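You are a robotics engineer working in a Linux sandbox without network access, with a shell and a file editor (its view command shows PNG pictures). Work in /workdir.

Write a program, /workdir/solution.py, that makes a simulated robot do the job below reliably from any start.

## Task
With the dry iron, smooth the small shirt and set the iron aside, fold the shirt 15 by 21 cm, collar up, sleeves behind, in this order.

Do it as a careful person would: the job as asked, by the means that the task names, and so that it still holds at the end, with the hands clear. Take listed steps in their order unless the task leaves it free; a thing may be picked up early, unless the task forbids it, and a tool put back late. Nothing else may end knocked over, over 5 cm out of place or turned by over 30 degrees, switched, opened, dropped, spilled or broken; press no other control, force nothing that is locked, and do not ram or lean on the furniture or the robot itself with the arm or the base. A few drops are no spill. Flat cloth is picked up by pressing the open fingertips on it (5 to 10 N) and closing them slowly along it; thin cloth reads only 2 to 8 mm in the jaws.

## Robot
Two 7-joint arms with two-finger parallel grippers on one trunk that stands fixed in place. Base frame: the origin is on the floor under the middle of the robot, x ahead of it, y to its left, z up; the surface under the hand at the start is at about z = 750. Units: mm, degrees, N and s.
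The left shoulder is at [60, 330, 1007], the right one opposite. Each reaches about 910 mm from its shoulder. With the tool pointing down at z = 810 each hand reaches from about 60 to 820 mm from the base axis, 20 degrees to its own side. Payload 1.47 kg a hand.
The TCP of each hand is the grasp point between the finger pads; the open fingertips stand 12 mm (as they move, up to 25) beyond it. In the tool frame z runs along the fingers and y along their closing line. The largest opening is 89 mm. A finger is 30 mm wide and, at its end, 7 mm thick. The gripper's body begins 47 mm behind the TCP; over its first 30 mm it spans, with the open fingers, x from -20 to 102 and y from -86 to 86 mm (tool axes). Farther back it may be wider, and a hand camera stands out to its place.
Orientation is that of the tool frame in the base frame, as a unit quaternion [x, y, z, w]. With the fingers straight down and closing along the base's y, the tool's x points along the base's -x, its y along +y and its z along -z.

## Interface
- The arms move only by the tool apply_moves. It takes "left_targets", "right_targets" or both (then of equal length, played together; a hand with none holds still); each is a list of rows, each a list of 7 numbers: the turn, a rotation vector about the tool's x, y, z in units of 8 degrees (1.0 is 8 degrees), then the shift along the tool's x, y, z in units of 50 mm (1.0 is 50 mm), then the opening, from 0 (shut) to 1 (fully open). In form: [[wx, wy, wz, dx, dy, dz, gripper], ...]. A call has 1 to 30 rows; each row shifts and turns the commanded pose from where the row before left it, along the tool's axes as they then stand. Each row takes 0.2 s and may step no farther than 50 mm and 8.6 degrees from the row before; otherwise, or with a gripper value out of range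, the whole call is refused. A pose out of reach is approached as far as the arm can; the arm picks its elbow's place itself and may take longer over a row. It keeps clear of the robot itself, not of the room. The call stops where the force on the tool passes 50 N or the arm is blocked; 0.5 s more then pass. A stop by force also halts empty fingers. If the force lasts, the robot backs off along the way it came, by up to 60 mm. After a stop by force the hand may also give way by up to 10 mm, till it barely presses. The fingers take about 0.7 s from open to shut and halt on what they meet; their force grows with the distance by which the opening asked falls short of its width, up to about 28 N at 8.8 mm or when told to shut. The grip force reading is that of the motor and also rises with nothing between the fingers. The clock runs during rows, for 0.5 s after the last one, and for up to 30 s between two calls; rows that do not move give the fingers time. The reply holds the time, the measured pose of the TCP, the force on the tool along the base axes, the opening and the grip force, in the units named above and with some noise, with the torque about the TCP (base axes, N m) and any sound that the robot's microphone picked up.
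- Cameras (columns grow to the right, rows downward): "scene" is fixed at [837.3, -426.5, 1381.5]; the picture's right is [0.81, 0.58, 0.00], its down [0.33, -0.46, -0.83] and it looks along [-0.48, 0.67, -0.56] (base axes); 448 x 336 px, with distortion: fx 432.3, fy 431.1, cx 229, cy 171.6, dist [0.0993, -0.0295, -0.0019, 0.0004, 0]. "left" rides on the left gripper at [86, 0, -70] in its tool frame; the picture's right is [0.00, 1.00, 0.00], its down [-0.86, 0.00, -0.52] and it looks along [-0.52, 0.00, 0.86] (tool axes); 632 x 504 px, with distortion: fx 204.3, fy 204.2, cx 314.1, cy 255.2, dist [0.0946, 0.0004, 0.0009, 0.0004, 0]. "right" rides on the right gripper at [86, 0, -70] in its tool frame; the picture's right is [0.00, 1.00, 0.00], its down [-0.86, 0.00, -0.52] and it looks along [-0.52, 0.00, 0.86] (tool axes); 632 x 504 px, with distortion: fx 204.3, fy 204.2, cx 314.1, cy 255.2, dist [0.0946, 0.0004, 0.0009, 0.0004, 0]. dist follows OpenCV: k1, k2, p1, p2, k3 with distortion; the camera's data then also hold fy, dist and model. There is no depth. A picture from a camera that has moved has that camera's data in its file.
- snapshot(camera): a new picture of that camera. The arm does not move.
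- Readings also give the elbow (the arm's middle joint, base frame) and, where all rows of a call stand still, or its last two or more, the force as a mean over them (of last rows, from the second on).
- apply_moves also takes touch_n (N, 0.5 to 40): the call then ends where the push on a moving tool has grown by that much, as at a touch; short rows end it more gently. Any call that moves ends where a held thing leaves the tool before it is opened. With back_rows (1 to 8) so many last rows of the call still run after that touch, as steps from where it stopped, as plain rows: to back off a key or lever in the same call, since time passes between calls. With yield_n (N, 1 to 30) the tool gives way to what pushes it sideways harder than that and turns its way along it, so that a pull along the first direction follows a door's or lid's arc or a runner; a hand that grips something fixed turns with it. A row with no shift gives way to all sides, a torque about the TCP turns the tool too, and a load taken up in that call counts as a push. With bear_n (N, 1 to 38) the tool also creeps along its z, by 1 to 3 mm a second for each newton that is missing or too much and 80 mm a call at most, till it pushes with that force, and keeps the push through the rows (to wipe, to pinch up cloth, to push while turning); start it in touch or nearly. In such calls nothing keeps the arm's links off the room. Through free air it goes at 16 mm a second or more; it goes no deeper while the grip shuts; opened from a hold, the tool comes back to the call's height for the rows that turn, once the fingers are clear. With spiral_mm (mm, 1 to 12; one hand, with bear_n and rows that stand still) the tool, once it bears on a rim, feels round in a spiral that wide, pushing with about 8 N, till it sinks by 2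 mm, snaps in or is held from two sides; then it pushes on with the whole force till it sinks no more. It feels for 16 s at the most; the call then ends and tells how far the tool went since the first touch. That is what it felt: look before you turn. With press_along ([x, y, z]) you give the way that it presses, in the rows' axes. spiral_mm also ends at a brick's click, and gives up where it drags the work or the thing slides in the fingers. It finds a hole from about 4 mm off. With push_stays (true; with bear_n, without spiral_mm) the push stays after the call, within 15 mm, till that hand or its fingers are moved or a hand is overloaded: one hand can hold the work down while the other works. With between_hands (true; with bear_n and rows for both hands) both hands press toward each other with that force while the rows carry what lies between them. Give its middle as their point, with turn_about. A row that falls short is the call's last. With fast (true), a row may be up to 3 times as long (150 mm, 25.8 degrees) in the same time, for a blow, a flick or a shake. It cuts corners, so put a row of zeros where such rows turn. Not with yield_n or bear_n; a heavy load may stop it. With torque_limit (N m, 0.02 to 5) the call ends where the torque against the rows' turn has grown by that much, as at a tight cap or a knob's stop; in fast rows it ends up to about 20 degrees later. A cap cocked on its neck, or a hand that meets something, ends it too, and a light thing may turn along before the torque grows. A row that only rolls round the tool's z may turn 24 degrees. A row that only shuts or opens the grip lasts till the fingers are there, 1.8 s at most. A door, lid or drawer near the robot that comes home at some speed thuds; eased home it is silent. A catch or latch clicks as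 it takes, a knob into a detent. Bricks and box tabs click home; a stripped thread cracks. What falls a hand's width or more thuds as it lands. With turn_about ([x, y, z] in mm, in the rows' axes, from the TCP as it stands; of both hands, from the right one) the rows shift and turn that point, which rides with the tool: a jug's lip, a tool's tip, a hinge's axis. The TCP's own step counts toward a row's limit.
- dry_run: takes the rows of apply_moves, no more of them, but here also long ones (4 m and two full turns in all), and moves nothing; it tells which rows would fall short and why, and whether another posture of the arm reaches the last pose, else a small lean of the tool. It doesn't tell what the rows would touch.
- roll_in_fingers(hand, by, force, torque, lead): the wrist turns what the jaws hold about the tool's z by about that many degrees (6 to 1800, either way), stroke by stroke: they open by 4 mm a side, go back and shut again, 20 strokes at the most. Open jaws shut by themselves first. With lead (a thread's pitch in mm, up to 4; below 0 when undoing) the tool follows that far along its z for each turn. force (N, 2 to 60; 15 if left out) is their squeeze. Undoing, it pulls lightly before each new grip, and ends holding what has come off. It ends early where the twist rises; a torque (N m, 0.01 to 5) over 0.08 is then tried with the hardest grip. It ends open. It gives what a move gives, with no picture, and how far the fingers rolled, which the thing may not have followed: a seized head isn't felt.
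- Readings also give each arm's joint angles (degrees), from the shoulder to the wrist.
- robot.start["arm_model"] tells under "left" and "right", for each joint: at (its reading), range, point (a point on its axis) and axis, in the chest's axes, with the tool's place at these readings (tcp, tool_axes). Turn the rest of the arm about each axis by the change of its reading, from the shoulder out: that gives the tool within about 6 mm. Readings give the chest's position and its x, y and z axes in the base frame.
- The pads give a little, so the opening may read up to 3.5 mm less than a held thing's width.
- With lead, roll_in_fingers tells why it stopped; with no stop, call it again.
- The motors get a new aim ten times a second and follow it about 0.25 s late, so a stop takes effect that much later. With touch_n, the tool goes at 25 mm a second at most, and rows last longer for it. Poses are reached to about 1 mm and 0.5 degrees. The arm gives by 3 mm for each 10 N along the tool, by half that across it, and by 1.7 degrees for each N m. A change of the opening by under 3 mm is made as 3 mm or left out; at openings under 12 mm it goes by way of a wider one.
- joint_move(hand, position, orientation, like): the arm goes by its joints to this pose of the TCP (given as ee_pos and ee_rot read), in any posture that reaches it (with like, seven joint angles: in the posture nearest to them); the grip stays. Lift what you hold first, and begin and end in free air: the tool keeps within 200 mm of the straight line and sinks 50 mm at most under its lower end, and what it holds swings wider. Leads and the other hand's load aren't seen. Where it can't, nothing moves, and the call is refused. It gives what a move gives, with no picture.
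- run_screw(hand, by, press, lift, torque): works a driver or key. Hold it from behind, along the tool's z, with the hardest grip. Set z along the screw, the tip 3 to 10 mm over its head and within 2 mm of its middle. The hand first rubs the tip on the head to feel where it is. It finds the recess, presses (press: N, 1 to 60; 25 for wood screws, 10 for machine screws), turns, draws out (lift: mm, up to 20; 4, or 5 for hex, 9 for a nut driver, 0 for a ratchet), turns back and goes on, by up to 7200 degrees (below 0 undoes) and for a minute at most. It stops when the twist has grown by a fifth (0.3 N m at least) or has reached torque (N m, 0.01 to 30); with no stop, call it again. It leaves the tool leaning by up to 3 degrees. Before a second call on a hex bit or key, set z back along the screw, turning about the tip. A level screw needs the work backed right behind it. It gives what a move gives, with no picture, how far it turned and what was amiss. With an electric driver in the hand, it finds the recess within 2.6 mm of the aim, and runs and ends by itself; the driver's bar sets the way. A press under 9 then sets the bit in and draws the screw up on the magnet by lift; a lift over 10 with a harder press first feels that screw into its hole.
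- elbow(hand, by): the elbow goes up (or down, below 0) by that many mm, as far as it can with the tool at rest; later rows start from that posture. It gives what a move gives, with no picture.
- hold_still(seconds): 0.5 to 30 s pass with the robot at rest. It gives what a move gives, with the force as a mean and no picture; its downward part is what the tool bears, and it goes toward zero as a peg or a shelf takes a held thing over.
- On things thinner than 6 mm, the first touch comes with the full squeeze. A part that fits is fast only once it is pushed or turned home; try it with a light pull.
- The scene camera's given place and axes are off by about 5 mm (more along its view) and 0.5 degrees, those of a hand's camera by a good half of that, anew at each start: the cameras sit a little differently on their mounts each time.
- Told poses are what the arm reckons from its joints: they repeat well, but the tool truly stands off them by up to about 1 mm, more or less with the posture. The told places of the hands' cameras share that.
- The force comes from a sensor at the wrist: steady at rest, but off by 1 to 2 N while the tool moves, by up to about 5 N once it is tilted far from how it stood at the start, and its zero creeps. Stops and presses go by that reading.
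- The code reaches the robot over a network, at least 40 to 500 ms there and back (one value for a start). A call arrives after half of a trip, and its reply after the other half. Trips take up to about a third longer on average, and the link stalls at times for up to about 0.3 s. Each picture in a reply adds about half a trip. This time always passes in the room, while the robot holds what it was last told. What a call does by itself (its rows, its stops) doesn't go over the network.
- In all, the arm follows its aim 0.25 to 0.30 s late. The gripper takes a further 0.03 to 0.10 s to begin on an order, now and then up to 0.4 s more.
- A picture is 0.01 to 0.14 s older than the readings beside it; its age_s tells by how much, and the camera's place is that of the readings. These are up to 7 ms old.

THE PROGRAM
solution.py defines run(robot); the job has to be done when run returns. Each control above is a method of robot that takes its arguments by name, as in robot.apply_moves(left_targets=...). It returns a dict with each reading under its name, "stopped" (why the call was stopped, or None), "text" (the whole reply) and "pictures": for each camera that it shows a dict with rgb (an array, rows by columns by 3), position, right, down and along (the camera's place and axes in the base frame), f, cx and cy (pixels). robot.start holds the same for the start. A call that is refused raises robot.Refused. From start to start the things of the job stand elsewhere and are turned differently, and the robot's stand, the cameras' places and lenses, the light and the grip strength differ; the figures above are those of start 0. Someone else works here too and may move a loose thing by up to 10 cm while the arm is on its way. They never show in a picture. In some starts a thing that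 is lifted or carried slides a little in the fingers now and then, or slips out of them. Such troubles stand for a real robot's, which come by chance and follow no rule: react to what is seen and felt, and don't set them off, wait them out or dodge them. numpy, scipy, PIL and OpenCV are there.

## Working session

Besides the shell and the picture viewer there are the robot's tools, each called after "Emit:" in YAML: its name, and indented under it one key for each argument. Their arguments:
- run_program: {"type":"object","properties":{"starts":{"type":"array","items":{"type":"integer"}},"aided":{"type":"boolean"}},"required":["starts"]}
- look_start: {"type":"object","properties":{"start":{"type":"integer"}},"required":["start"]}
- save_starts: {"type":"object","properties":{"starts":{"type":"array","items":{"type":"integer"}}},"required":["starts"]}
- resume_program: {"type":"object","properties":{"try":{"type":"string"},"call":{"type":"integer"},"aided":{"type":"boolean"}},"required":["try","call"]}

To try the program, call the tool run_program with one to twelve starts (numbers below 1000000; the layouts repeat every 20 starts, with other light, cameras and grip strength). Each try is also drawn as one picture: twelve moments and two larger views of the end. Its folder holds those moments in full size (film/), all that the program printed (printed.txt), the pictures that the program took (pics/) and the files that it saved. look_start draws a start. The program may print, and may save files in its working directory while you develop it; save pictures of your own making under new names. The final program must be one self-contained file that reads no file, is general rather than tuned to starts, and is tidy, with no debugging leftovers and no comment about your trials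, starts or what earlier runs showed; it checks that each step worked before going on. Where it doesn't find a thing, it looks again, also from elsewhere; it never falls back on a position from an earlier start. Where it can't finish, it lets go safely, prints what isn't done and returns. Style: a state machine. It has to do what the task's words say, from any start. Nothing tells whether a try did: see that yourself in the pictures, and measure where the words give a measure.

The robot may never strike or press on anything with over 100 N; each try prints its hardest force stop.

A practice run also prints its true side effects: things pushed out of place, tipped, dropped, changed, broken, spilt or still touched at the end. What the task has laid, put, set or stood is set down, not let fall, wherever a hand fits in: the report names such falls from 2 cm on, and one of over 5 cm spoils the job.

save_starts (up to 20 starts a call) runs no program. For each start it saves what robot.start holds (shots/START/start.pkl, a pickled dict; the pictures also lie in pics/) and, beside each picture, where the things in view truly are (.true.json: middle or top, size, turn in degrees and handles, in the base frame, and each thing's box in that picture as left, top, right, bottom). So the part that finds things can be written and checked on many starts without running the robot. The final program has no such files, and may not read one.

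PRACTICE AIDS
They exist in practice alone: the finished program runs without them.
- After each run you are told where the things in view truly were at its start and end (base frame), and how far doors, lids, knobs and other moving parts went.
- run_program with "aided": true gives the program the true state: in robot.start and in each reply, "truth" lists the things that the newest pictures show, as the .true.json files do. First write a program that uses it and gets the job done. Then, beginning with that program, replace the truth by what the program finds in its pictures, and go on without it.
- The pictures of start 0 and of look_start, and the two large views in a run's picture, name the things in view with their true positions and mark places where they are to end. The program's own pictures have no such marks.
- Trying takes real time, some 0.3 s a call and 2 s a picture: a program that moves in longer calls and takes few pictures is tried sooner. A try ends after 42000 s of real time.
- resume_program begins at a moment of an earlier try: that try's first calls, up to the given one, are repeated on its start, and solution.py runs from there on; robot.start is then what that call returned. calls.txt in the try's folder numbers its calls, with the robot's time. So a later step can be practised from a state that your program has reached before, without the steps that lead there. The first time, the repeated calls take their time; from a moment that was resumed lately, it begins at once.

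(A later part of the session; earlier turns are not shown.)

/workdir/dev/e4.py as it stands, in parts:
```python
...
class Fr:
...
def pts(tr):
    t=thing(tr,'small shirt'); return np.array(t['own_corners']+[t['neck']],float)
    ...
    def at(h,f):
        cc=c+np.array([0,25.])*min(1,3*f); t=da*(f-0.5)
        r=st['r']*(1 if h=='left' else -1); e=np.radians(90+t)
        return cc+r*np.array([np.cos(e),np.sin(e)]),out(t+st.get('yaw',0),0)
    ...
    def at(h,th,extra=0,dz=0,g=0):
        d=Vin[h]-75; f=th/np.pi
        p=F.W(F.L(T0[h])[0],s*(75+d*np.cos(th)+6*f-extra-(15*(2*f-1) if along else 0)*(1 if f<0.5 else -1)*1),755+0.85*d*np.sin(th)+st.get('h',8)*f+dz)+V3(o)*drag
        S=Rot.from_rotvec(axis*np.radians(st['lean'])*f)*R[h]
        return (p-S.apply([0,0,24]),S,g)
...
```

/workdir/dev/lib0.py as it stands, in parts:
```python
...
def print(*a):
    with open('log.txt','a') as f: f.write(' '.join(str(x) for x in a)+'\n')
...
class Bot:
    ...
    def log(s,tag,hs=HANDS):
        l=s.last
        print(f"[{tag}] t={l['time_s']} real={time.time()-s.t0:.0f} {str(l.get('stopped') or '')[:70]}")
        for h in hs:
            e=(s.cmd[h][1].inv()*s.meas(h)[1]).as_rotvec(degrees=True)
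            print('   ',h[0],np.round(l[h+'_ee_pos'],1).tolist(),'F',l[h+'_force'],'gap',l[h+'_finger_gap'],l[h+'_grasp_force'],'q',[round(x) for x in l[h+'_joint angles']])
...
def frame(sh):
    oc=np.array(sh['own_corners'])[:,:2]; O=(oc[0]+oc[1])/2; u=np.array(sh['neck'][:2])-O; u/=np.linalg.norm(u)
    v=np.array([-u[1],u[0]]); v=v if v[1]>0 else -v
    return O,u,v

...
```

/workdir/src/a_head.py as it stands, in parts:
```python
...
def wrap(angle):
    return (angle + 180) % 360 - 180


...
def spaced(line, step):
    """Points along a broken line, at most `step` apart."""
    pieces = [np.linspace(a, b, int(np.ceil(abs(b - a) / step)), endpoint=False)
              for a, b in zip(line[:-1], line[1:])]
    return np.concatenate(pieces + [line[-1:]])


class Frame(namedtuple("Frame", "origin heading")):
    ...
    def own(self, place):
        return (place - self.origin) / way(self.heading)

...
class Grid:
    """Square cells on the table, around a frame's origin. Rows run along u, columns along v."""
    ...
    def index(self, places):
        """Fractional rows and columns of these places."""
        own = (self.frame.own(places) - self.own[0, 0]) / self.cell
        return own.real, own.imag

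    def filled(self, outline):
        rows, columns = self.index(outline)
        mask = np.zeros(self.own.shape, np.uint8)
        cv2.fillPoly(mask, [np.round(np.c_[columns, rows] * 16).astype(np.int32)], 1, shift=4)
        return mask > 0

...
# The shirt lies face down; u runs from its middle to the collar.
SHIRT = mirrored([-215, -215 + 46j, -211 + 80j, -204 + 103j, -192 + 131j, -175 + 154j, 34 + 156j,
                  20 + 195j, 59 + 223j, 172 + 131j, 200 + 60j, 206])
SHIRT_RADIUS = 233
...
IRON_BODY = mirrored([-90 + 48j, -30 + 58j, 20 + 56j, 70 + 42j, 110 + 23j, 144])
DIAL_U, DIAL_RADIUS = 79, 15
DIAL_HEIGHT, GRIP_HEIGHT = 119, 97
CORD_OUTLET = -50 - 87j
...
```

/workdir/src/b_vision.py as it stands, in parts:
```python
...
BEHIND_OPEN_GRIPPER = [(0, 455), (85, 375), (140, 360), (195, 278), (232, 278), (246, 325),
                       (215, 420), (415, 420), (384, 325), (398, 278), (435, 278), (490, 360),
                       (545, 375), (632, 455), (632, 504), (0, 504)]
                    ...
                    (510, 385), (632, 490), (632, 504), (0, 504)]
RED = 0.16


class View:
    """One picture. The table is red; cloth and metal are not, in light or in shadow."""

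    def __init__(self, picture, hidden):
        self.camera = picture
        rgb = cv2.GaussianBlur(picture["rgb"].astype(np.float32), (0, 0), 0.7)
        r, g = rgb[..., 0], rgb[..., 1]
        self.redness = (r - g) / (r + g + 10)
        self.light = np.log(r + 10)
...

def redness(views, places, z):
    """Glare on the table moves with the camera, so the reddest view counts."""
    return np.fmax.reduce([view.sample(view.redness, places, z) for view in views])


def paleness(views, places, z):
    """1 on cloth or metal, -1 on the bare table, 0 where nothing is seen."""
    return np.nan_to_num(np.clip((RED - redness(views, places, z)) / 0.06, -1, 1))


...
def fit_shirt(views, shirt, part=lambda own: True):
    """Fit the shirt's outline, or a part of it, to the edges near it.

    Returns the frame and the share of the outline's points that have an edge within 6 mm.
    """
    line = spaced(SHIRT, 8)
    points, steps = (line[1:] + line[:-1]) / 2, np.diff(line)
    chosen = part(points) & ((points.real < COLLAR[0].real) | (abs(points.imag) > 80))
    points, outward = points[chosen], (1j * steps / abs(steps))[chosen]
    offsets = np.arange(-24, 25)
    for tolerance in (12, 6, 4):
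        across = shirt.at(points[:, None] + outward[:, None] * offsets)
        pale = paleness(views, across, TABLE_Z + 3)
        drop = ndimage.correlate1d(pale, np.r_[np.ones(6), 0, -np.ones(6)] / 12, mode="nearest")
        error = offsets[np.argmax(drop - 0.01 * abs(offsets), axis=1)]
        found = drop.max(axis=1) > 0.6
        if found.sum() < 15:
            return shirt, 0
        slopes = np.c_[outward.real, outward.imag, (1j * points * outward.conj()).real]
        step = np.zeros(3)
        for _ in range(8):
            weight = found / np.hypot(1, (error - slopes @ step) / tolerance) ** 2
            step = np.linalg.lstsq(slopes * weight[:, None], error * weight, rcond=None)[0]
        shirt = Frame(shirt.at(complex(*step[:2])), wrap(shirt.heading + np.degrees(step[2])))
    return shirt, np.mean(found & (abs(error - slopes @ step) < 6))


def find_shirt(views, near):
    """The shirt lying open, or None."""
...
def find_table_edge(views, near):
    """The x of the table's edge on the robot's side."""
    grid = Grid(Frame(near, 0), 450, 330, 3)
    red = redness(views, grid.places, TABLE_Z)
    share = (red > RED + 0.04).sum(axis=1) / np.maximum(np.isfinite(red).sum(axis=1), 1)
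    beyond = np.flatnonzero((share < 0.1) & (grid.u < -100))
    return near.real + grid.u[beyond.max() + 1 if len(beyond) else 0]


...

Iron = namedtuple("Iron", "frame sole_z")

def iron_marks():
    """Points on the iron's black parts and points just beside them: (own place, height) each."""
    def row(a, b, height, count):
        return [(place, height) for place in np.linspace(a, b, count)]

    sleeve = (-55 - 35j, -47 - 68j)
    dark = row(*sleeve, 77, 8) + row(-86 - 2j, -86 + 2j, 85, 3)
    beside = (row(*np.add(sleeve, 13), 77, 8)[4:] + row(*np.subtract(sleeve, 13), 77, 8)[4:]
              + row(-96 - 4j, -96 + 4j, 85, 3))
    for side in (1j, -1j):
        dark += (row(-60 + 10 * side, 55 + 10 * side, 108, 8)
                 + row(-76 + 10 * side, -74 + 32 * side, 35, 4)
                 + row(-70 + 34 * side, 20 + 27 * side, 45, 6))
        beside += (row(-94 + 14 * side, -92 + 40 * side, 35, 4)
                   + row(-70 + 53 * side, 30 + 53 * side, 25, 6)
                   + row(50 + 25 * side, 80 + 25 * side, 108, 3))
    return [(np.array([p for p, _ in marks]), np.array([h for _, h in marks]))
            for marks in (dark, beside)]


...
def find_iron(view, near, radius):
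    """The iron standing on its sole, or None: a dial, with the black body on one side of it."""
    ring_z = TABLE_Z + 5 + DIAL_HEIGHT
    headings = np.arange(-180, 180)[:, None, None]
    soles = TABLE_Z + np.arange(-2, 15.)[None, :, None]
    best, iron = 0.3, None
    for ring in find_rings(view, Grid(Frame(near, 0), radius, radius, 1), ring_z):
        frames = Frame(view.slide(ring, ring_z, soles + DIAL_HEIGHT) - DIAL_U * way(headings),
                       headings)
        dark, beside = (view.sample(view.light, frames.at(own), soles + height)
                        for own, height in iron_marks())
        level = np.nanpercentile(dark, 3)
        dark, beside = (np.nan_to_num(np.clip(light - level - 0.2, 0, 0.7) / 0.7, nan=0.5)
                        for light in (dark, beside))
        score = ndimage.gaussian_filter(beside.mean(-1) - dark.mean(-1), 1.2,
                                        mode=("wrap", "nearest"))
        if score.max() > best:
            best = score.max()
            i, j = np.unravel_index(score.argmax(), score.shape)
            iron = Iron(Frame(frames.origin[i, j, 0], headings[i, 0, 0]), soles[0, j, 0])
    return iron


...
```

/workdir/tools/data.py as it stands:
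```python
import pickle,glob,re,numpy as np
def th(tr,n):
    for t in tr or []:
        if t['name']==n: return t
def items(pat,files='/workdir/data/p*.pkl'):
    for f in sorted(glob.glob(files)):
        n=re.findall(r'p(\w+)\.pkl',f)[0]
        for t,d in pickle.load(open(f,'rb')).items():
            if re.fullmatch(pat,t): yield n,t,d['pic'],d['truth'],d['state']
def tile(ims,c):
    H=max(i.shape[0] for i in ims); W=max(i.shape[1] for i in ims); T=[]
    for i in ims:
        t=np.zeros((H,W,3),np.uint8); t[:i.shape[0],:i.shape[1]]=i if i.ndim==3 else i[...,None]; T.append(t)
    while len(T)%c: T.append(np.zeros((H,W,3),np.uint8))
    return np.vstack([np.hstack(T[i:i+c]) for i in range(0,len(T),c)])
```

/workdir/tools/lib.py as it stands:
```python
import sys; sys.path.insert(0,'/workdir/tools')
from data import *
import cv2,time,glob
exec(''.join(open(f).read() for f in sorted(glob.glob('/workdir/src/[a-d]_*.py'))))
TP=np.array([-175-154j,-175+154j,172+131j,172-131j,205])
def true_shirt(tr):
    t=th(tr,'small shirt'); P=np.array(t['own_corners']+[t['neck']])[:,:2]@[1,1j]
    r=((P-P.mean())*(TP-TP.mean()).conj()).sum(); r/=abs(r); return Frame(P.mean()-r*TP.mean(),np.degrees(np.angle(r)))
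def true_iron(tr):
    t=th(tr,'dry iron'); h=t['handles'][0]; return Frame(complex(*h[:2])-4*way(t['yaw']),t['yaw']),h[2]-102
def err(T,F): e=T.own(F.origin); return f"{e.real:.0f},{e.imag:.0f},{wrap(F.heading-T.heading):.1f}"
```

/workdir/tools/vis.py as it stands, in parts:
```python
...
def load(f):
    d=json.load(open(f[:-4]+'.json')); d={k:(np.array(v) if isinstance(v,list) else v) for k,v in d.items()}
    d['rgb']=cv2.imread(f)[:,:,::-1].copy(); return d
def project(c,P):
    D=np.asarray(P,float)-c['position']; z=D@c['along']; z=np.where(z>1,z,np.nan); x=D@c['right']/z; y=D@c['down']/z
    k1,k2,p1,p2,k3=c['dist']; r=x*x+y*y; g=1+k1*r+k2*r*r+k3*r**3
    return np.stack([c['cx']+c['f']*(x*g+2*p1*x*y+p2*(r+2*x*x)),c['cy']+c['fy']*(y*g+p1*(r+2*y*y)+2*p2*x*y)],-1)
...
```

```bash
cd /workdir; cat > /tmp/a.py <<'E'
exec(open('/workdir/tools/lib.py').read())
from vis import project
ims=[]; acc=0;N=0
# average of the finger region in an ideal pinhole image, and single examples
X,Y=np.meshgrid(np.arange(-.9,.9,.002),np.arange(0.05,.75,.002))
for n,t,c,tr,st in items('r_centre|l_over'):
    P=c['position']+100*(c['along']+X[...,None]*c['right']+Y[...,None]*c['down']); uv=project(c,P).astype(np.float32)
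    im=cv2.remap(c['rgb'],uv[...,0],uv[...,1],cv2.INTER_CUBIC); im=(255*(im/255.)**0.5)[:,:,::-1]; acc=acc+im; N+=1
    if (n,t) in(('206','r_centre'),('211','r_centre'),('211','l_over')): ims.append(im.astype(np.uint8).copy())
ims.append((acc/N).astype(np.uint8).copy())
def pr(p):
    d=np.array(p)-[86,0,-70]; s,co=0.518,0.8554; z=d@[-s,0,co]; return (int((d[1]/z+.9)/.002),int((d@[-co,0,-s]/z-.05)/.002))
for im in ims:
    for s in(1,-1):
        for p in([15,44.4,12],[-15,44.4,12],[15,51.4,12],[-15,44.4,-25],[15,44.4,-25],[15,51.4,-25]): cv2.circle(im,pr([p[0],s*p[1],p[2]]),2,(0,255,0),-1)
cv2.imwrite('/workdir/out/o.jpg',tile(ims,2))
R=Rotation.from_quat(st['right_ee_rot']); print(R.inv().apply(c['along']),R.inv().apply(c['position']-st['right_ee_pos']))
E
python3 /tmp/a.py
```

```text
[-0.63777956 -0.00286285  0.77022719] [ 657.47887859 -333.97788761  347.05726444]
```

View /workdir/out/o.jpg

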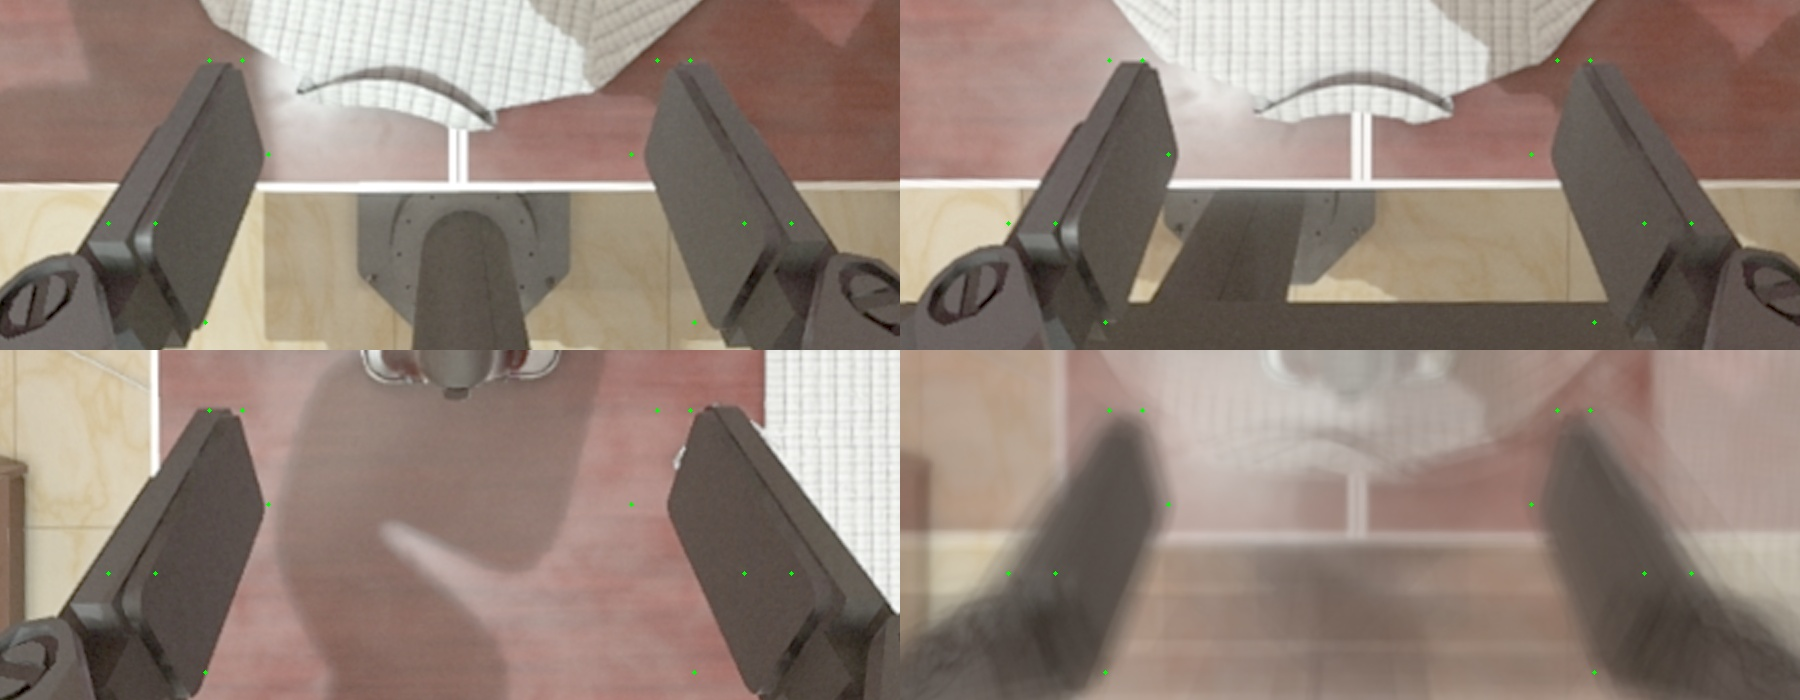

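```bash
cd /workdir; python3 - <<'E'
import re
s=open('src/b_vision.py').read()
a=s.index('class View:'); b=s.index('def redness(')
s=s[:a]+'''# The open finger's outline in the tool frame, edge by edge: start, end and the way out of it.
FINGER_EDGES = [((15, 54.5, -24), (15, 51, 9), (0, 1, 0)), ((15, 50, 11), (15, 46, 11), (1, 0, 1)),
                ((12, 44.4, 12), (-13, 44.4, 12), (0, -1, 0)),
                ((-15, 44.4, 10), (-15, 44.4, -24), (0, -1, 0))]


def project(picture, points):
    """The rows and columns at which points of the base frame appear."""
    rays = points - picture["position"]
    depth = np.maximum(rays @ picture["along"], 1)
    x, y = rays @ picture["right"] / depth, rays @ picture["down"] / depth
    k1, k2, p1, p2, k3 = picture["dist"]
    r2 = x * x + y * y
    radial = 1 + r2 * (k1 + r2 * (k2 + r2 * k3))
    return [picture["cy"] + picture["fy"] * (y * radial + p1 * (r2 + 2 * y * y) + 2 * p2 * x * y),
            picture["cx"] + picture["f"] * (x * radial + 2 * p1 * x * y + p2 * (r2 + 2 * x * x))]


class Mount:
    """How far a hand camera sits from its told place, judged by where it sees the open fingers."""

    def __init__(self):
        steps = np.arange(-10, 11.)
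        self.offsets = np.stack(np.meshgrid(steps, steps, steps, indexing="ij"), -1)
        self.evidence = np.zeros(self.offsets.shape[:3])
        self.offset = np.zeros(3)

    def learn(self, picture, position, rotation):
        light = np.log(picture["rgb"][..., 0] + 10.0)
        for start, end, out in FINGER_EDGES:
            for side in ([1, 1, 1], [1, -1, 1]):
                edge = np.linspace(start, end, 6) * side - self.offsets[..., None, :]
                outside, inside = (ndimage.map_coordinates(light, project(
                    picture, position + (edge + by) @ rotation.as_matrix().T), order=1)
                    for by in (np.multiply(out, side), -np.multiply(out, side)))
                self.evidence += np.clip(outside - inside, -0.2, 0.6).mean(-1)
        self.offset = self.offsets[self.evidence >= 0.97 * self.evidence.max()].mean(axis=0)


class View:
    """One picture. The table is red; cloth and metal are not, in light or in shadow."""

    def __init__(self, picture, hidden, correction):
        self.picture = dict(picture, position=picture["position"] + correction)
        rgb = cv2.GaussianBlur(picture["rgb"].astype(np.float32), (0, 0), 0.7)
        r, g = rgb[..., 0], rgb[..., 1]
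        self.redness = (r - g) / (r + g + 10)
        self.light = np.log(r + 10)
        covered = cv2.fillPoly(np.zeros(r.shape, np.uint8), [np.array(hidden)], 1) > 0
        self.redness[covered] = self.light[covered] = np.nan

    def sample(self, layer, places, z):
        """The layer's values where these points appear; NaN where they are not in view."""
        pixels = project(self.picture, xyz(places, z))
        return ndimage.map_coordinates(layer, pixels, order=1, cval=np.nan)

    def slide(self, place, z, to_z):
        """Where the line of sight through a point passes another height."""
        x, y, height = self.picture["position"]
        foot = complex(x, y)
        return foot + (place - foot) * (height - to_z) / (height - z)


'''+s[b:]
open('src/b_vision.py','w').write(s)
E
cat >> tools/lib.py <<'E'
MOUNTS={}
def view(n,t,c,st,hidden=None):
    h={'l':'left','r':'right'}[t[0]]; m=MOUNTS.setdefault((n,h),Mount()); R=Rotation.from_quat(st[h+'_ee_rot'])
    if st[h+'_finger_gap']>87: m.learn(c,np.array(st[h+'_ee_pos']),R)
    return View(c,hidden or BEHIND_OPEN_GRIPPER,R.apply(m.offset))
E
cat > /tmp/a.py <<'E'
exec(open('/workdir/tools/lib.py').read())
for n,t,c,tr,st in items('r_.*'):
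    t0=time.time(); v=view(n,t,c,st); T=true_shirt(tr); F=find_shirt([v],500-70j)
    print(n,t,MOUNTS[n,'right'].offset.round(1),F and (err(T,F),round(float(fit_shirt([v],F)[1]),2),round(find_table_edge([v],F.origin)-th(tr,'small shirt')['centre'][0])),round(time.time()-t0,2))
R={}
for n,t,c,tr,st in items('l_(survey|over|hover.*|drop.*)'):
    v=view(n,t,c,st); T,z=true_iron(tr); t0=time.time(); I=find_iron(v,T.origin+40,250 if 'survey' in t else 160)
    R.setdefault(n,[]).append(f"{t[2:]}:{I and err(T,I.frame)+' z%.0f'%(I.sole_z-z)}")
for n in R: print(n,MOUNTS[n,'left'].offset.round(1),' | '.join(R[n]))
O=np.array([m.offset for m in MOUNTS.values()]); print(O.mean(0),O.std(0))
E
python3 /tmp/a.py
```

```text
200 r_survey [ 2.  0. -4.] ('-3,-0,-0.5', 0.85, -248) 0.33
200 r_centre [ 2.4  0.  -3.2] ('-2,-0,-0.3', 0.84, -249) 0.3
201 r_survey [ 2.5 -3.   0. ] ('1,-1,-0.2', 0.67, -255) 0.32
201 r_centre [ 2.7 -3.  -0.3] ('1,-1,-0.1', 0.74, -256) 0.29
202 r_survey [-2.7  0.   6.3] ('-1,-2,0.1', 0.61, -247) 0.29
202 r_centre [-3.  0.  6.] ('1,-3,-0.1', 0.86, -249) 0.28
203 r_survey [0.  1.  5.5] ('1,-0,0.1', 0.92, -249) 0.32
203 r_centre [0.  1.  5.5] ('1,-1,0.1', 0.88, -249) 0.3
205 r_survey [ 0.  -1.   0.5] ('1,-0,0.2', 0.79, -252) 0.29
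205 r_centre [ 0. -1.  0.] ('3,-0,0.1', 0.71, -254) 0.3
206 r_survey [-2. -2.  3.] ('-4,-3,-0.0', 0.91, -247) 0.29
206 r_centre [-2. -2.  4.] ('-3,-3,0.0', 0.93, -248) 0.29
208 r_survey [-0.7  2.  -0.7] ('-1,0,-0.1', 0.79, -247) 0.29
208 r_centre [-0.5  2.   0. ] ('1,-0,0.1', 0.84, -249) 0.29
211 r_survey [-3. -4.  1.] ('-2,-1,0.1', 0.79, -250) 0.28
211 r_centre [-2.7 -4.   1.3] ('-1,-0,-0.1', 0.86, -250) 0.28
214 r_survey [-1.5 -0.3  3. ] ('2,-4,0.2', 0.91, -250) 0.28
214 r_centre [-1.5 -1.   3. ] ('2,-4,0.0', 0.91, -252) 0.28
217 r_survey [-3.  1.  6.] ('1,2,-0.3', 0.93, -249) 0.28
217 r_centre [-3.   1.   5.5] ('1,1,-0.2', 0.91, -253) 0.28
218 r_survey [-0.7  1.   7.3] ('1,-3,0.2', 0.76, -256) 0.28
218 r_centre [-1.  1.  8.] ('1,-1,-0.2', 0.78, -259) 0.29
219 r_survey [-2.   0.7  3.3] ('3,-0,0.1', 0.79, -254) 0.29
219 r_centre [-2.3  1.   3.7] ('3,-0,-0.0', 0.75, -254) 0.29
200 [-5.5  1.   3. ] survey:-2,-0,0.0 z1 | over:-0,1,-1.0 z-2 | hover140:2,-1,1.0 z-4 | hover60:4,-0,1.0 z-5 | drop:2,0,-1.0 z-2 | drop60:2,1,-1.0 z-1
201 [ 0.5 -1.   0. ] survey:-2,-0,0.0 z2 | over:4,1,-1.0 z-9 | hover140:3,-1,1.0 z-6 | hover60:2,-1,1.0 z-4
202 [ 2.   1.3 -4.7] survey:-2,-1,0.0 z-11 | over:1,2,-1.0 z-11 | hover140:5,-0,1.0 z-7 | hover60:4,-0,1.0 z-4 | drop:-5,-2,0.0 z6 | drop60:-6,-0,0.0 z5
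203 [2.6 2.4 2.8] survey:4,1,0.0 z-8 | over:-0,1,-1.0 z-2 | hover140:-4,-2,1.0 z1 | hover60:2,-2,1.0 z-4 | drop:4,0,-1.0 z-5 | drop60:8,3,-2.0 z-5
205 [-3.7 -4.3 -1. ] survey:1,2,-1.0 z-1 | over:-2,-0,1.0 z2
206 [ 4. -1. -3.] survey:-1,-3,3.0 z-1 | over:-1,0,0.0 z-2
208 [ 3.8 -1.5 -0.2] survey:-3,-4,2.0 z1 | over:-1,0,-1.0 z0 | hover140:-5,-1,1.0 z3 | hover60:3,-1,1.0 z-4 | drop:1,2,-1.0 z-3 | drop60:2,1,0.0 z-3
211 [-8.7 -3.   6.3] survey:5,-4,1.0 z-11 | over:-5,-1,2.0 z4 | hover140:2,-2,1.0 z-4 | hover60:3,-3,2.0 z-4 | drop:2,-2,-1.0 z-2 | drop60:4,-1,-1.0 z-3
214 [-2.3 -1.   0.7] survey:2,-2,-175.0 z-11 | over:-3,1,0.0 z0 | hover140:2,-4,2.0 z-5 | hover60:3,-2,1.0 z-5 | drop:0,2,0.0 z-3 | drop60:1,1,1.0 z-3
217 [-1.3  2.3 -3.7] survey:1,-5,2.0 z-3 | over:-1,-1,-1.0 z-4 | hover140:-3,-3,0.0 z2 | hover60:4,-3,0.0 z-4 | drop:-1,2,-2.0 z-2 | drop60:2,1,-1.0 z-4
218 [ 2. -1.  6.] survey:0,-4,4.0 z-3 | over:-1,1,0.0 z-2
219 [ 0.7  2.  -0.3] survey:-1,2,-1.0 z0 | over:-1,2,-1.0 z-3 | hover140:-5,-1,1.0 z2 | hover60:2,-1,1.0 z-5 | drop:1,-1,-1.0 z-1 | drop60:3,1,-3.0 z-2
[-0.70486111 -0.36527778  1.63958333] [2.96189332 1.91276122 3.4481101 ]
```

```bash
cd /workdir; cat > /tmp/a.py <<'E'
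exec(open('/workdir/tools/lib.py').read())
line=spaced(SHIRT,16); pts=(line[1:]+line[:-1])/2; st_=np.diff(line); outw=1j*st_/abs(st_); offs=np.arange(-20,20.1,.5); E=[]
for n,t,c,tr,st in items('r_.*'):
    v=view(n,t,c,st); F=find_shirt([v],500-70j)
    r=redness([v],F.at(pts[:,None]+outw[:,None]*offs),753); e=[]
    for row in r:
        k=np.flatnonzero((row[:-1]<RED)&(row[1:]>=RED)); e.append(offs[k[np.argmin(abs(offs[k]))]]+.25 if len(k) else np.nan)
    E.append(e)
E=np.array(E); m=np.nanmedian(E,0); s=np.nanmedian(abs(E-m),0); N=len(pts)
for i in range(N//2): print(np.round(pts[i]),m[i],m[N-1-i],'|',s[i],s[N-1-i],end=' ;\n' if i%2 else ' ;   ')
E
python3 /tmp/a.py 2>&1 | grep -v Warn
```

```text
(-215+8j) 0.75 1.0 | 0.25 0.25 ;   (-215+23j) 0.25 1.0 | 0.0 0.75 ;
(-215+38j) -0.25 0.0 | 0.0 0.25 ;   (-214+52j) -0.25 -0.25 | 0.0 0.5 ;
(-213+63j) -0.25 -0.25 | 0.25 0.5 ;   (-212+74j) -0.75 -0.75 | 0.5 0.5 ;
(-209+86j) -0.25 -0.25 | 0.5 0.5 ;   (-206+97j) -0.25 0.25 | 0.0 0.5 ;
(-201+110j) 0.25 0.75 | 0.5 0.5 ;   (-195+124j) 0.25 1.25 | 0.5 0.5 ;
(-188+137j) 0.75 1.25 | 0.5 0.5 ;   (-179+148j) 0.75 1.25 | 0.5 0.5 ;
(-168+154j) 0.25 0.25 | 0.5 0.5 ;   (-153+154j) 0.25 0.25 | 0.75 0.5 ;
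(-138+154j) 0.25 -0.25 | 0.5 0.5 ;   (-123+154j) 0.25 0.25 | 0.5 0.5 ;
(-108+155j) 0.0 0.75 | 0.5 0.5 ;   (-93+155j) 0.25 0.75 | 0.5 0.5 ;
(-78+155j) 0.25 0.25 | 0.5 0.5 ;   (-63+155j) 0.25 0.75 | 0.5 0.5 ;
(-48+155j) 0.25 0.5 | 0.0 0.75 ;   (-33+155j) 0.75 0.25 | 0.5 0.5 ;
(-18+156j) 0.75 0.75 | 0.5 0.5 ;   (-3+156j) 0.75 0.25 | 0.5 0.5 ;
(12+156j) 0.75 0.75 | 0.5 0.5 ;   (27+156j) 0.75 1.25 | 0.5 0.5 ;
(32+162j) 1.0 0.75 | 0.75 0.5 ;   (27+176j) 3.0 3.25 | 0.75 0.5 ;
(22+188j) 4.25 4.25 | 0.75 1.0 ;   (25+198j) 1.75 1.5 | 0.5 0.75 ;
(35+206j) 0.25 0.25 | 0.5 0.5 ;   (44+212j) 0.25 0.25 | 0.5 0.5 ;
(54+220j) 1.25 1.75 | 0.5 0.5 ;   (65+218j) 1.5 2.25 | 0.75 1.0 ;
(76+209j) 1.25 1.75 | 1.0 1.0 ;   (87+200j) 1.25 1.0 | 1.0 0.75 ;
(99+191j) 1.25 1.25 | 1.0 0.5 ;   (110+182j) 1.25 1.75 | 0.5 1.0 ;
(121+172j) 1.75 1.75 | 1.0 1.0 ;   (132+163j) 1.75 1.75 | 0.5 1.0 ;
(144+154j) 1.75 2.25 | 0.5 1.0 ;   (155+145j) 1.5 2.25 | 0.75 1.0 ;
(166+136j) 1.75 2.0 | 1.0 0.75 ;   (175+124j) 1.25 1.75 | 0.5 0.5 ;
(180+110j) 1.0 1.0 | 0.75 0.25 ;   (186+96j) 0.75 0.75 | 1.0 0.5 ;
(192+81j) 0.75 0.75 | 1.0 0.5 ;   (197+67j) 7.5 3.25 | 1.75 1.25 ;
(201+52j) 16.25 16.25 | 1.25 0.0 ;   (202+38j) 17.25 18.75 | 1.0 0.0 ;
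(204+22j) 15.25 15.75 | 1.75 1.25 ;   (205+8j) 13.75 13.25 | 2.5 0.5 ;
```

```bash
cd /workdir; python3 - <<'E'
s=open('src/a_head.py').read()
s=s.replace("""34 + 156j,
                  20 + 195j, 59 + 223j, 172 + 131j, 200 + 60j, 206])""","""34 + 156j,
                  16 + 194j, 59 + 224j, 173 + 132j, 200 + 60j, 206])""")
open('src/a_head.py','w').write(s)
E
cat > /tmp/a.py <<'E'
exec(open('/workdir/tools/lib.py').read())
ims=[]
for n,t,c,tr,st in items('r_centre'):
    if n not in('201','205','218','219'): continue
    v=view(n,t,c,st); F=find_shirt([v],500-70j); g=Grid(F,260,260,1.2)
    r=redness([v],g.places,753); ims.append(np.nan_to_num((paleness([v],g.places,753)+1)*127).astype(np.uint8))
    print(n,np.nanpercentile(r[g.filled(F.at(SHIRT*.9))],[5,50,95]).round(2),np.nanpercentile(r[~g.filled(F.at(SHIRT*1.1))],[10,25,50,75]).round(2))
    ims.append(np.nan_to_num(v.sample(v.light,g.places,753)*70-160).clip(0,255).astype(np.uint8))
cv2.imwrite('/workdir/out/o.jpg',tile(ims,4))
E
python3 /tmp/a.py
```

```text
201 [-0.    0.    0.04] [0.14 0.27 0.31 0.35]
205 [-0.02 -0.01  0.03] [0.1  0.24 0.29 0.33]
218 [-0.01 -0.    0.04] [-0.    0.21  0.28  0.32]
219 [0.01 0.02 0.06] [0.16 0.28 0.32 0.36]
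```

View /workdir/out/o.jpg

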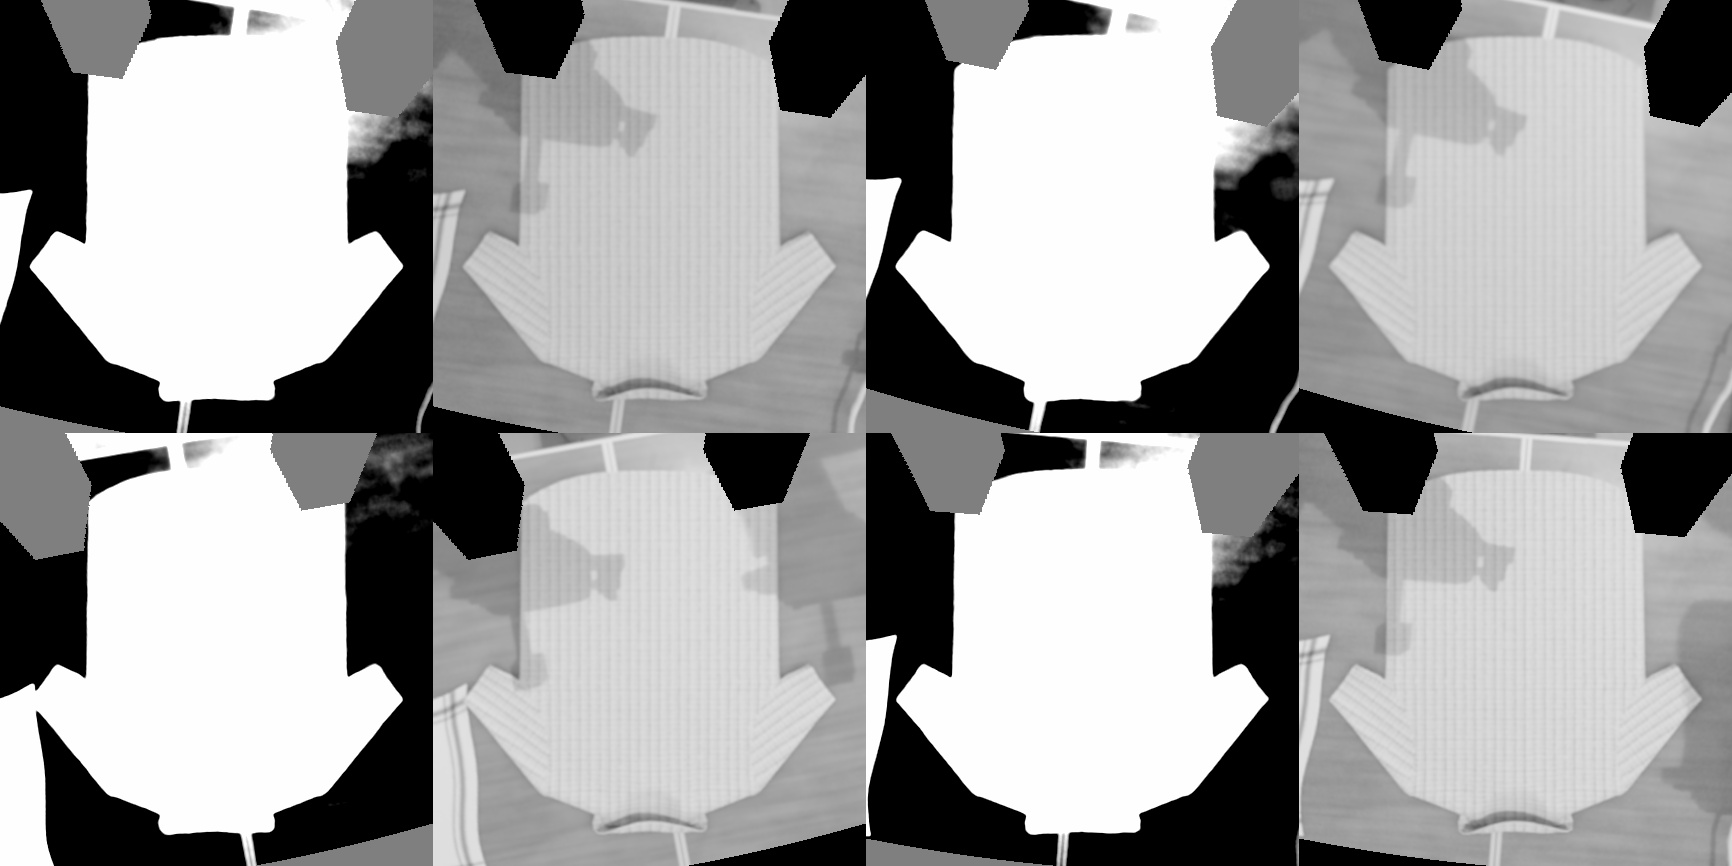

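```bash
cd /workdir; python3 - <<'E'
s=open('src/b_vision.py').read()
s=s.replace("RED = 0.16","RED = 0.115")
s=s.replace("""        r, g = rgb[..., 0], rgb[..., 1]
        self.redness = (r - g) / (r + g + 10)
        self.light = np.log(r + 10)
        covered = cv2.fillPoly(np.zeros(r.shape, np.uint8), [np.array(hidden)], 1) > 0
""","""        r, g, b = rgb.transpose(2, 0, 1)
        covered = cv2.fillPoly(np.zeros(r.shape, np.uint8), [np.array(hidden)], 1) > 0
        self.redness = (r - g) / (r + g + 10)
        white = ~covered & (b >= np.percentile(b[~covered], 95))
        self.redness -= np.clip(np.median(self.redness[white]), -0.06, 0.06)
        self.light = np.log(r + 10)
""")
s=s.replace("/ 0.06, -1, 1))","/ 0.04, -1, 1))")
s=s.replace("share = (red > RED + 0.04)","share = (red > RED + 0.08)")
s=s.replace("""        found = drop.max(axis=1) > 0.6
""","""        found, in_view = drop.max(axis=1) > 0.6, pale[:, 18:31].all(axis=1)
""")
s=s.replace("return shirt, np.mean(found & (abs(error - slopes @ step) < 6))","return shirt, np.mean((found & (abs(error - slopes @ step) < 6))[in_view])")
s=s.replace("Returns the frame and the share of the outline's points that have an edge within 6 mm.","Returns the frame and the share of the points in view that have an edge within 6 mm.")
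s=s.replace("if found.sum() < 15:","if found.sum() < 0.3 * len(points):")
a=s.index("        dark, beside = (view.sample"); b=s.index("        score = ndimage.gaussian_filter(")
s=s[:a]+"""        marks = [(frames.at(own), soles + height) for own, height in iron_marks()]
        level = np.nanpercentile(view.sample(view.light, *marks[0]), 3)
        unlike_black = np.maximum((view.light - level - 0.2) / 0.7, (view.redness - 0.12) / 0.15)
        dark, beside = (np.nan_to_num(view.sample(np.clip(unlike_black, 0, 1), *mark), nan=0.5)
                        for mark in marks)
"""+s[b:]
s=s.replace("            best = score.max()\n","            best = score.max(); DBG.append(best)\n").replace("Iron = namedtuple","DBG = []\nIron = namedtuple")
open('src/b_vision.py','w').write(s)
E
cat >> tools/lib.py <<'E'
import json,pickle
def starts(h):
    for d in sorted(glob.glob('/workdir/shots/*'),key=lambda d:int(d.split('/')[-1])):
        st=pickle.load(open(d+'/start.pkl','rb')); tr=sum((json.load(open(f))['things'] for f in glob.glob(d+'/pics/*.true.json')),[])
        yield 's'+d.split('/')[-1],h[0]+'_start',st['pictures'][h],tr,st
E
cat > /tmp/a.py <<'E'
exec(open('/workdir/tools/lib.py').read())
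import itertools
for n,t,c,tr,st in itertools.chain(items('r_.*'),starts('right')):
    t0=time.time(); v=view(n,t,c,st); T=true_shirt(tr); F=find_shirt([v],500-70j)
    print(n,F and (err(T,F),round(float(fit_shirt([v],F)[1]),2),round(find_table_edge([v],F.origin)-th(tr,'small shirt')['centre'][0])),end='; ')
print()
R={}
for n,t,c,tr,st in itertools.chain(items('l_(survey|over|hover.*|drop.*)'),starts('left')):
    v=view(n,t,c,st); T,z=true_iron(tr); t0=time.time(); DBG.clear(); I=find_iron(v,T.origin+40,250 if 'survey' in t else 160)
    R.setdefault(n if n[0]!='s' else 's',[]).append(f"{t[2:] if n[0]!='s' else n}:{I and err(T,I.frame)+' z%.0f %.2f'%(I.sole_z-z,DBG[-1])}")
for n in R: print(n,' | '.join(R[n]))
E
python3 /tmp/a.py
```

```text
200 ('-2,-1,-0.4', 0.96, -246); 200 ('-2,-1,-0.2', 0.92, -250); 201 ('0,-0,-0.0', 0.81, -253); 201 ('1,-1,-0.1', 0.84, -256); 202 ('-0,-3,-0.3', 0.86, -248); 202 ('1,-3,-0.1', 0.95, -249); 203 ('1,-1,0.0', 0.96, -249); 203 ('1,-1,0.1', 0.96, -249); 205 ('2,0,0.0', 0.86, -252); 205 ('2,0,0.1', 0.82, -255); 206 ('-2,-3,-0.0', 0.96, -249); 206 ('-2,-2,0.0', 0.99, -249); 208 ('1,0,-0.1', 0.96, -249); 208 ('1,-0,0.0', 0.97, -249); 211 ('-1,-1,0.0', 0.87, -251); 211 ('-1,-0,-0.0', 0.93, -250); 214 ('2,-4,0.1', 0.93, -250); 214 ('2,-4,0.0', 0.99, -249); 217 ('1,2,-0.3', 0.95, -249); 217 ('1,1,-0.2', 0.98, -253); 218 ('-0,-3,-0.0', 0.84, -257); 218 ('0,-1,-0.1', 0.87, -260); 219 ('2,-0,0.1', 0.91, -254); 219 ('2,-0,0.0', 0.86, -254); s0 ('-0,0,-0.0', 0.93, -221); s1 ('0,-0,-0.3', 0.83, -235); s2 ('-1,0,0.3', 0.9, -251); s3 ('-2,3,-0.4', 0.98, -250); s4 ('-1,-2,-0.2', 0.94, -251); s5 ('-2,2,0.3', 0.95, -258); s6 ('-0,0,-0.0', 0.99, -251); s7 ('-2,1,-0.0', 0.99, -252); s8 ('3,1,-0.1', 0.96, -254); s9 ('-3,3,0.3', 0.97, -247); s10 ('4,-2,-0.0',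 0.96, -252); s11 ('2,2,0.1', 0.99, -127); s12 ('-0,2,0.1', 0.99, -251); s13 ('1,1,-0.2', 0.84, -250); s14 ('0,1,-0.4', 0.99, -252); s15 ('1,-0,-0.6', 0.85, -259); s16 ('3,-0,0.2', 0.94, -251); s17 ('5,0,-0.2', 0.99, -253); s18 ('-0,-1,0.7', 0.9, -257); s19 ('-1,-0,-0.2', 0.95, -171); s27 ('-1,1,-0.1', 0.96, -251); s39 ('1,1,-0.3', 0.9, -256); s47 ('-1,3,-0.0', 0.98, -250); s59 ('1,1,-0.0', 0.96, -226); s79 ('-2,1,-0.0', 0.88, -237); s99 ('-1,0,-0.0', 0.98, -225); s119 ('1,-2,-0.2', 0.83, -231); 
200 survey:-2,-0,0.0 z1 0.56 | over:2,0,0.0 z-6 0.63 | hover140:5,-1,1.0 z-7 0.52 | hover60:4,-2,2.0 z-5 0.51 | drop:2,0,-1.0 z-2 0.61 | drop60:2,1,-1.0 z-1 0.61
201 survey:1,-1,0.0 z-7 0.51 | over:3,-0,0.0 z-8 0.61 | hover140:3,-1,1.0 z-6 0.56 | hover60:3,-3,2.0 z-5 0.53
202 survey:-2,-1,0.0 z-11 0.50 | over:1,1,0.0 z-11 0.52 | hover140:5,-0,1.0 z-8 0.58 | hover60:4,-2,2.0 z-4 0.53 | drop:5,3,-3.0 z-6 0.56 | drop60:5,3,-2.0 z-3 0.59
203 survey:4,0,1.0 z-9 0.47 | over:3,1,-1.0 z-7 0.63 | hover140:3,-4,2.0 z-7 0.57 | hover60:2,-2,1.0 z-4 0.53 | drop:4,2,-2.0 z-5 0.61 | drop60:5,1,-1.0 z-3 0.57
205 survey:-0,3,-1.0 z1 0.52 | over:-0,-0,1.0 z-2 0.54
206 survey:-7,-4,3.0 z5 0.54 | over:2,-0,0.0 z-8 0.65
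208 survey:-3,-4,2.0 z1 0.61 | over:3,0,-1.0 z-8 0.64 | hover140:-6,-3,2.0 z4 0.50 | hover60:-3,-3,2.0 z0 0.45 | drop:1,4,-2.0 z-3 0.57 | drop60:2,1,0.0 z-3 0.58
211 survey:3,-2,1.0 z-8 0.51 | over:2,1,1.0 z-7 0.51 | hover140:3,-4,2.0 z-5 0.64 | hover60:2,-4,3.0 z-3 0.57 | drop:5,2,-4.0 z-5 0.60 | drop60:4,2,-3.0 z-3 0.62
214 survey:-4,4,0.0 z3 0.42 | over:3,1,0.0 z-11 0.54 | hover140:3,-4,2.0 z-6 0.59 | hover60:3,-4,2.0 z-5 0.50 | drop:0,3,-1.0 z-3 0.66 | drop60:1,1,1.0 z-3 0.58
217 survey:1,-6,3.0 z-3 0.51 | over:2,-2,0.0 z-9 0.61 | hover140:4,-4,1.0 z-6 0.54 | hover60:4,-4,1.0 z-4 0.54 | drop:-2,2,-2.0 z-1 0.68 | drop60:1,1,-1.0 z-3 0.58
218 survey:-1,-4,4.0 z-1 0.53 | over:2,-0,1.0 z-7 0.64
219 survey:-1,1,0.0 z0 0.52 | over:2,1,0.0 z-8 0.63 | hover140:3,-1,1.0 z-7 0.52 | hover60:4,-1,1.0 z-6 0.50 | drop:3,13,-11.0 z-1 0.52 | drop60:4,11,-10.0 z-2 0.57
s s0:3,12,-11.0 z-3 0.38 | s1:-0,-7,4.0 z-3 0.40 | s2:-9,-6,3.0 z5 0.50 | s3:-6,-2,1.0 z5 0.43 | s4:1,-3,1.0 z-1 0.39 | s5:None | s6:-17,-6,2.0 z5 0.34 | s7:-12,-0,0.0 z5 0.41 | s8:5,12,-9.0 z-4 0.30 | s9:None | s10:0,-4,1.0 z-6 0.37 | s11:-5,-3,1.0 z-1 0.43 | s12:-11,-4,2.0 z5 0.36 | s13:-1,-0,0.0 z-1 0.40 | s14:None | s15:1,-2,0.0 z-1 0.40 | s16:1,-2,2.0 z-3 0.44 | s17:-0,2,-1.0 z-2 0.41 | s18:-15,-8,2.0 z5 0.34 | s19:None | s27:1,-1,0.0 z-2 0.36 | s39:-0,-1,1.0 z-3 0.45 | s47:2,-1,1.0 z-4 0.42 | s59:-1,-3,2.0 z-2 0.51 | s79:-5,-0,0.0 z0 0.34 | s99:None | s119:None
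```

```bash
cd /workdir; python3 - <<'E'
s=open('src/b_vision.py').read()
a=s.index("    sleeve = (-55"); b=s.index("    return [(np.array([p for")
s=s[:a]+"""    sleeve = np.array([-52 - 35j, -44 - 68j]) + SD
    dark = row(*sleeve, SH, 8) + row(-83 - 2j, -83 + 2j, 81, 3)
    beside = (row(*(sleeve + 13), SH, 8)[4:] + row(*(sleeve - 13), SH, 8)[4:]
              + row(-93 - 4j, -93 + 4j, 81, 3))
    for side in (1j, -1j):
        dark += (row(-57 + 10 * side, 58 + 10 * side, 104, 8)
                 + row(-73 + 10 * side, -71 + 32 * side, 31, 4)
                 + row(-67 + 34 * side, 23 + 27 * side, 41, 6))
        beside += (row(-91 + 14 * side, -89 + 40 * side, 31, 4)
                   + row(-67 + 53 * side, 33 + 53 * side, 21, 6)
                   + row(53 + 25 * side, 83 + 25 * side, 104, 3))
"""+s[b:]
open('src/b_vision.py','w').write(s)
s=open('src/a_head.py').read()
s=s.replace("DIAL_U, DIAL_RADIUS = 79, 15","DIAL_U, DIAL_RADIUS = 82, 15").replace("= 119, 97","= 115, 97")
open('src/a_head.py','w').write(s)
E
cat > /tmp/a.py <<'E'
exec(open('/workdir/tools/lib.py').read())
V=[(n,t,view(n,t,c,st),true_iron(tr)) for n,t,c,tr,st in items('l_(survey|over|hover60|drop60)')]
for SD,SH in ((0,73),(-3,73),(3,73),(0,83),(-3,83),(0,63)):
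    R={}
    for n,t,v,(T,z) in V:
        I=find_iron(v,T.origin+70,60); e=T.own(I.frame.origin); R.setdefault(t,[]).append((e.real,e.imag,wrap(I.frame.heading-T.heading),I.sole_z-z,DBG[-1]*10))
    print(SD,SH,*[f"{t[2:]} {np.median(r,0).round(1)} max {abs(np.array(r)).max(0).round()[:4]}" for t,r in R.items()],sep='\n   ')
E
python3 /tmp/a.py
```

```text
Traceback (most recent call last):
  File "/tmp/a.py", line 6, in <module>
    I=find_iron(v,T.origin+70,60); e=T.own(I.frame.origin); R.setdefault(t,[]).append((e.real,e.imag,wrap(I.frame.heading-T.heading),I.sole_z-z,DBG[-1]*10))
                                           ^^^^^^^
AttributeError: 'NoneType' object has no attribute 'frame'
```

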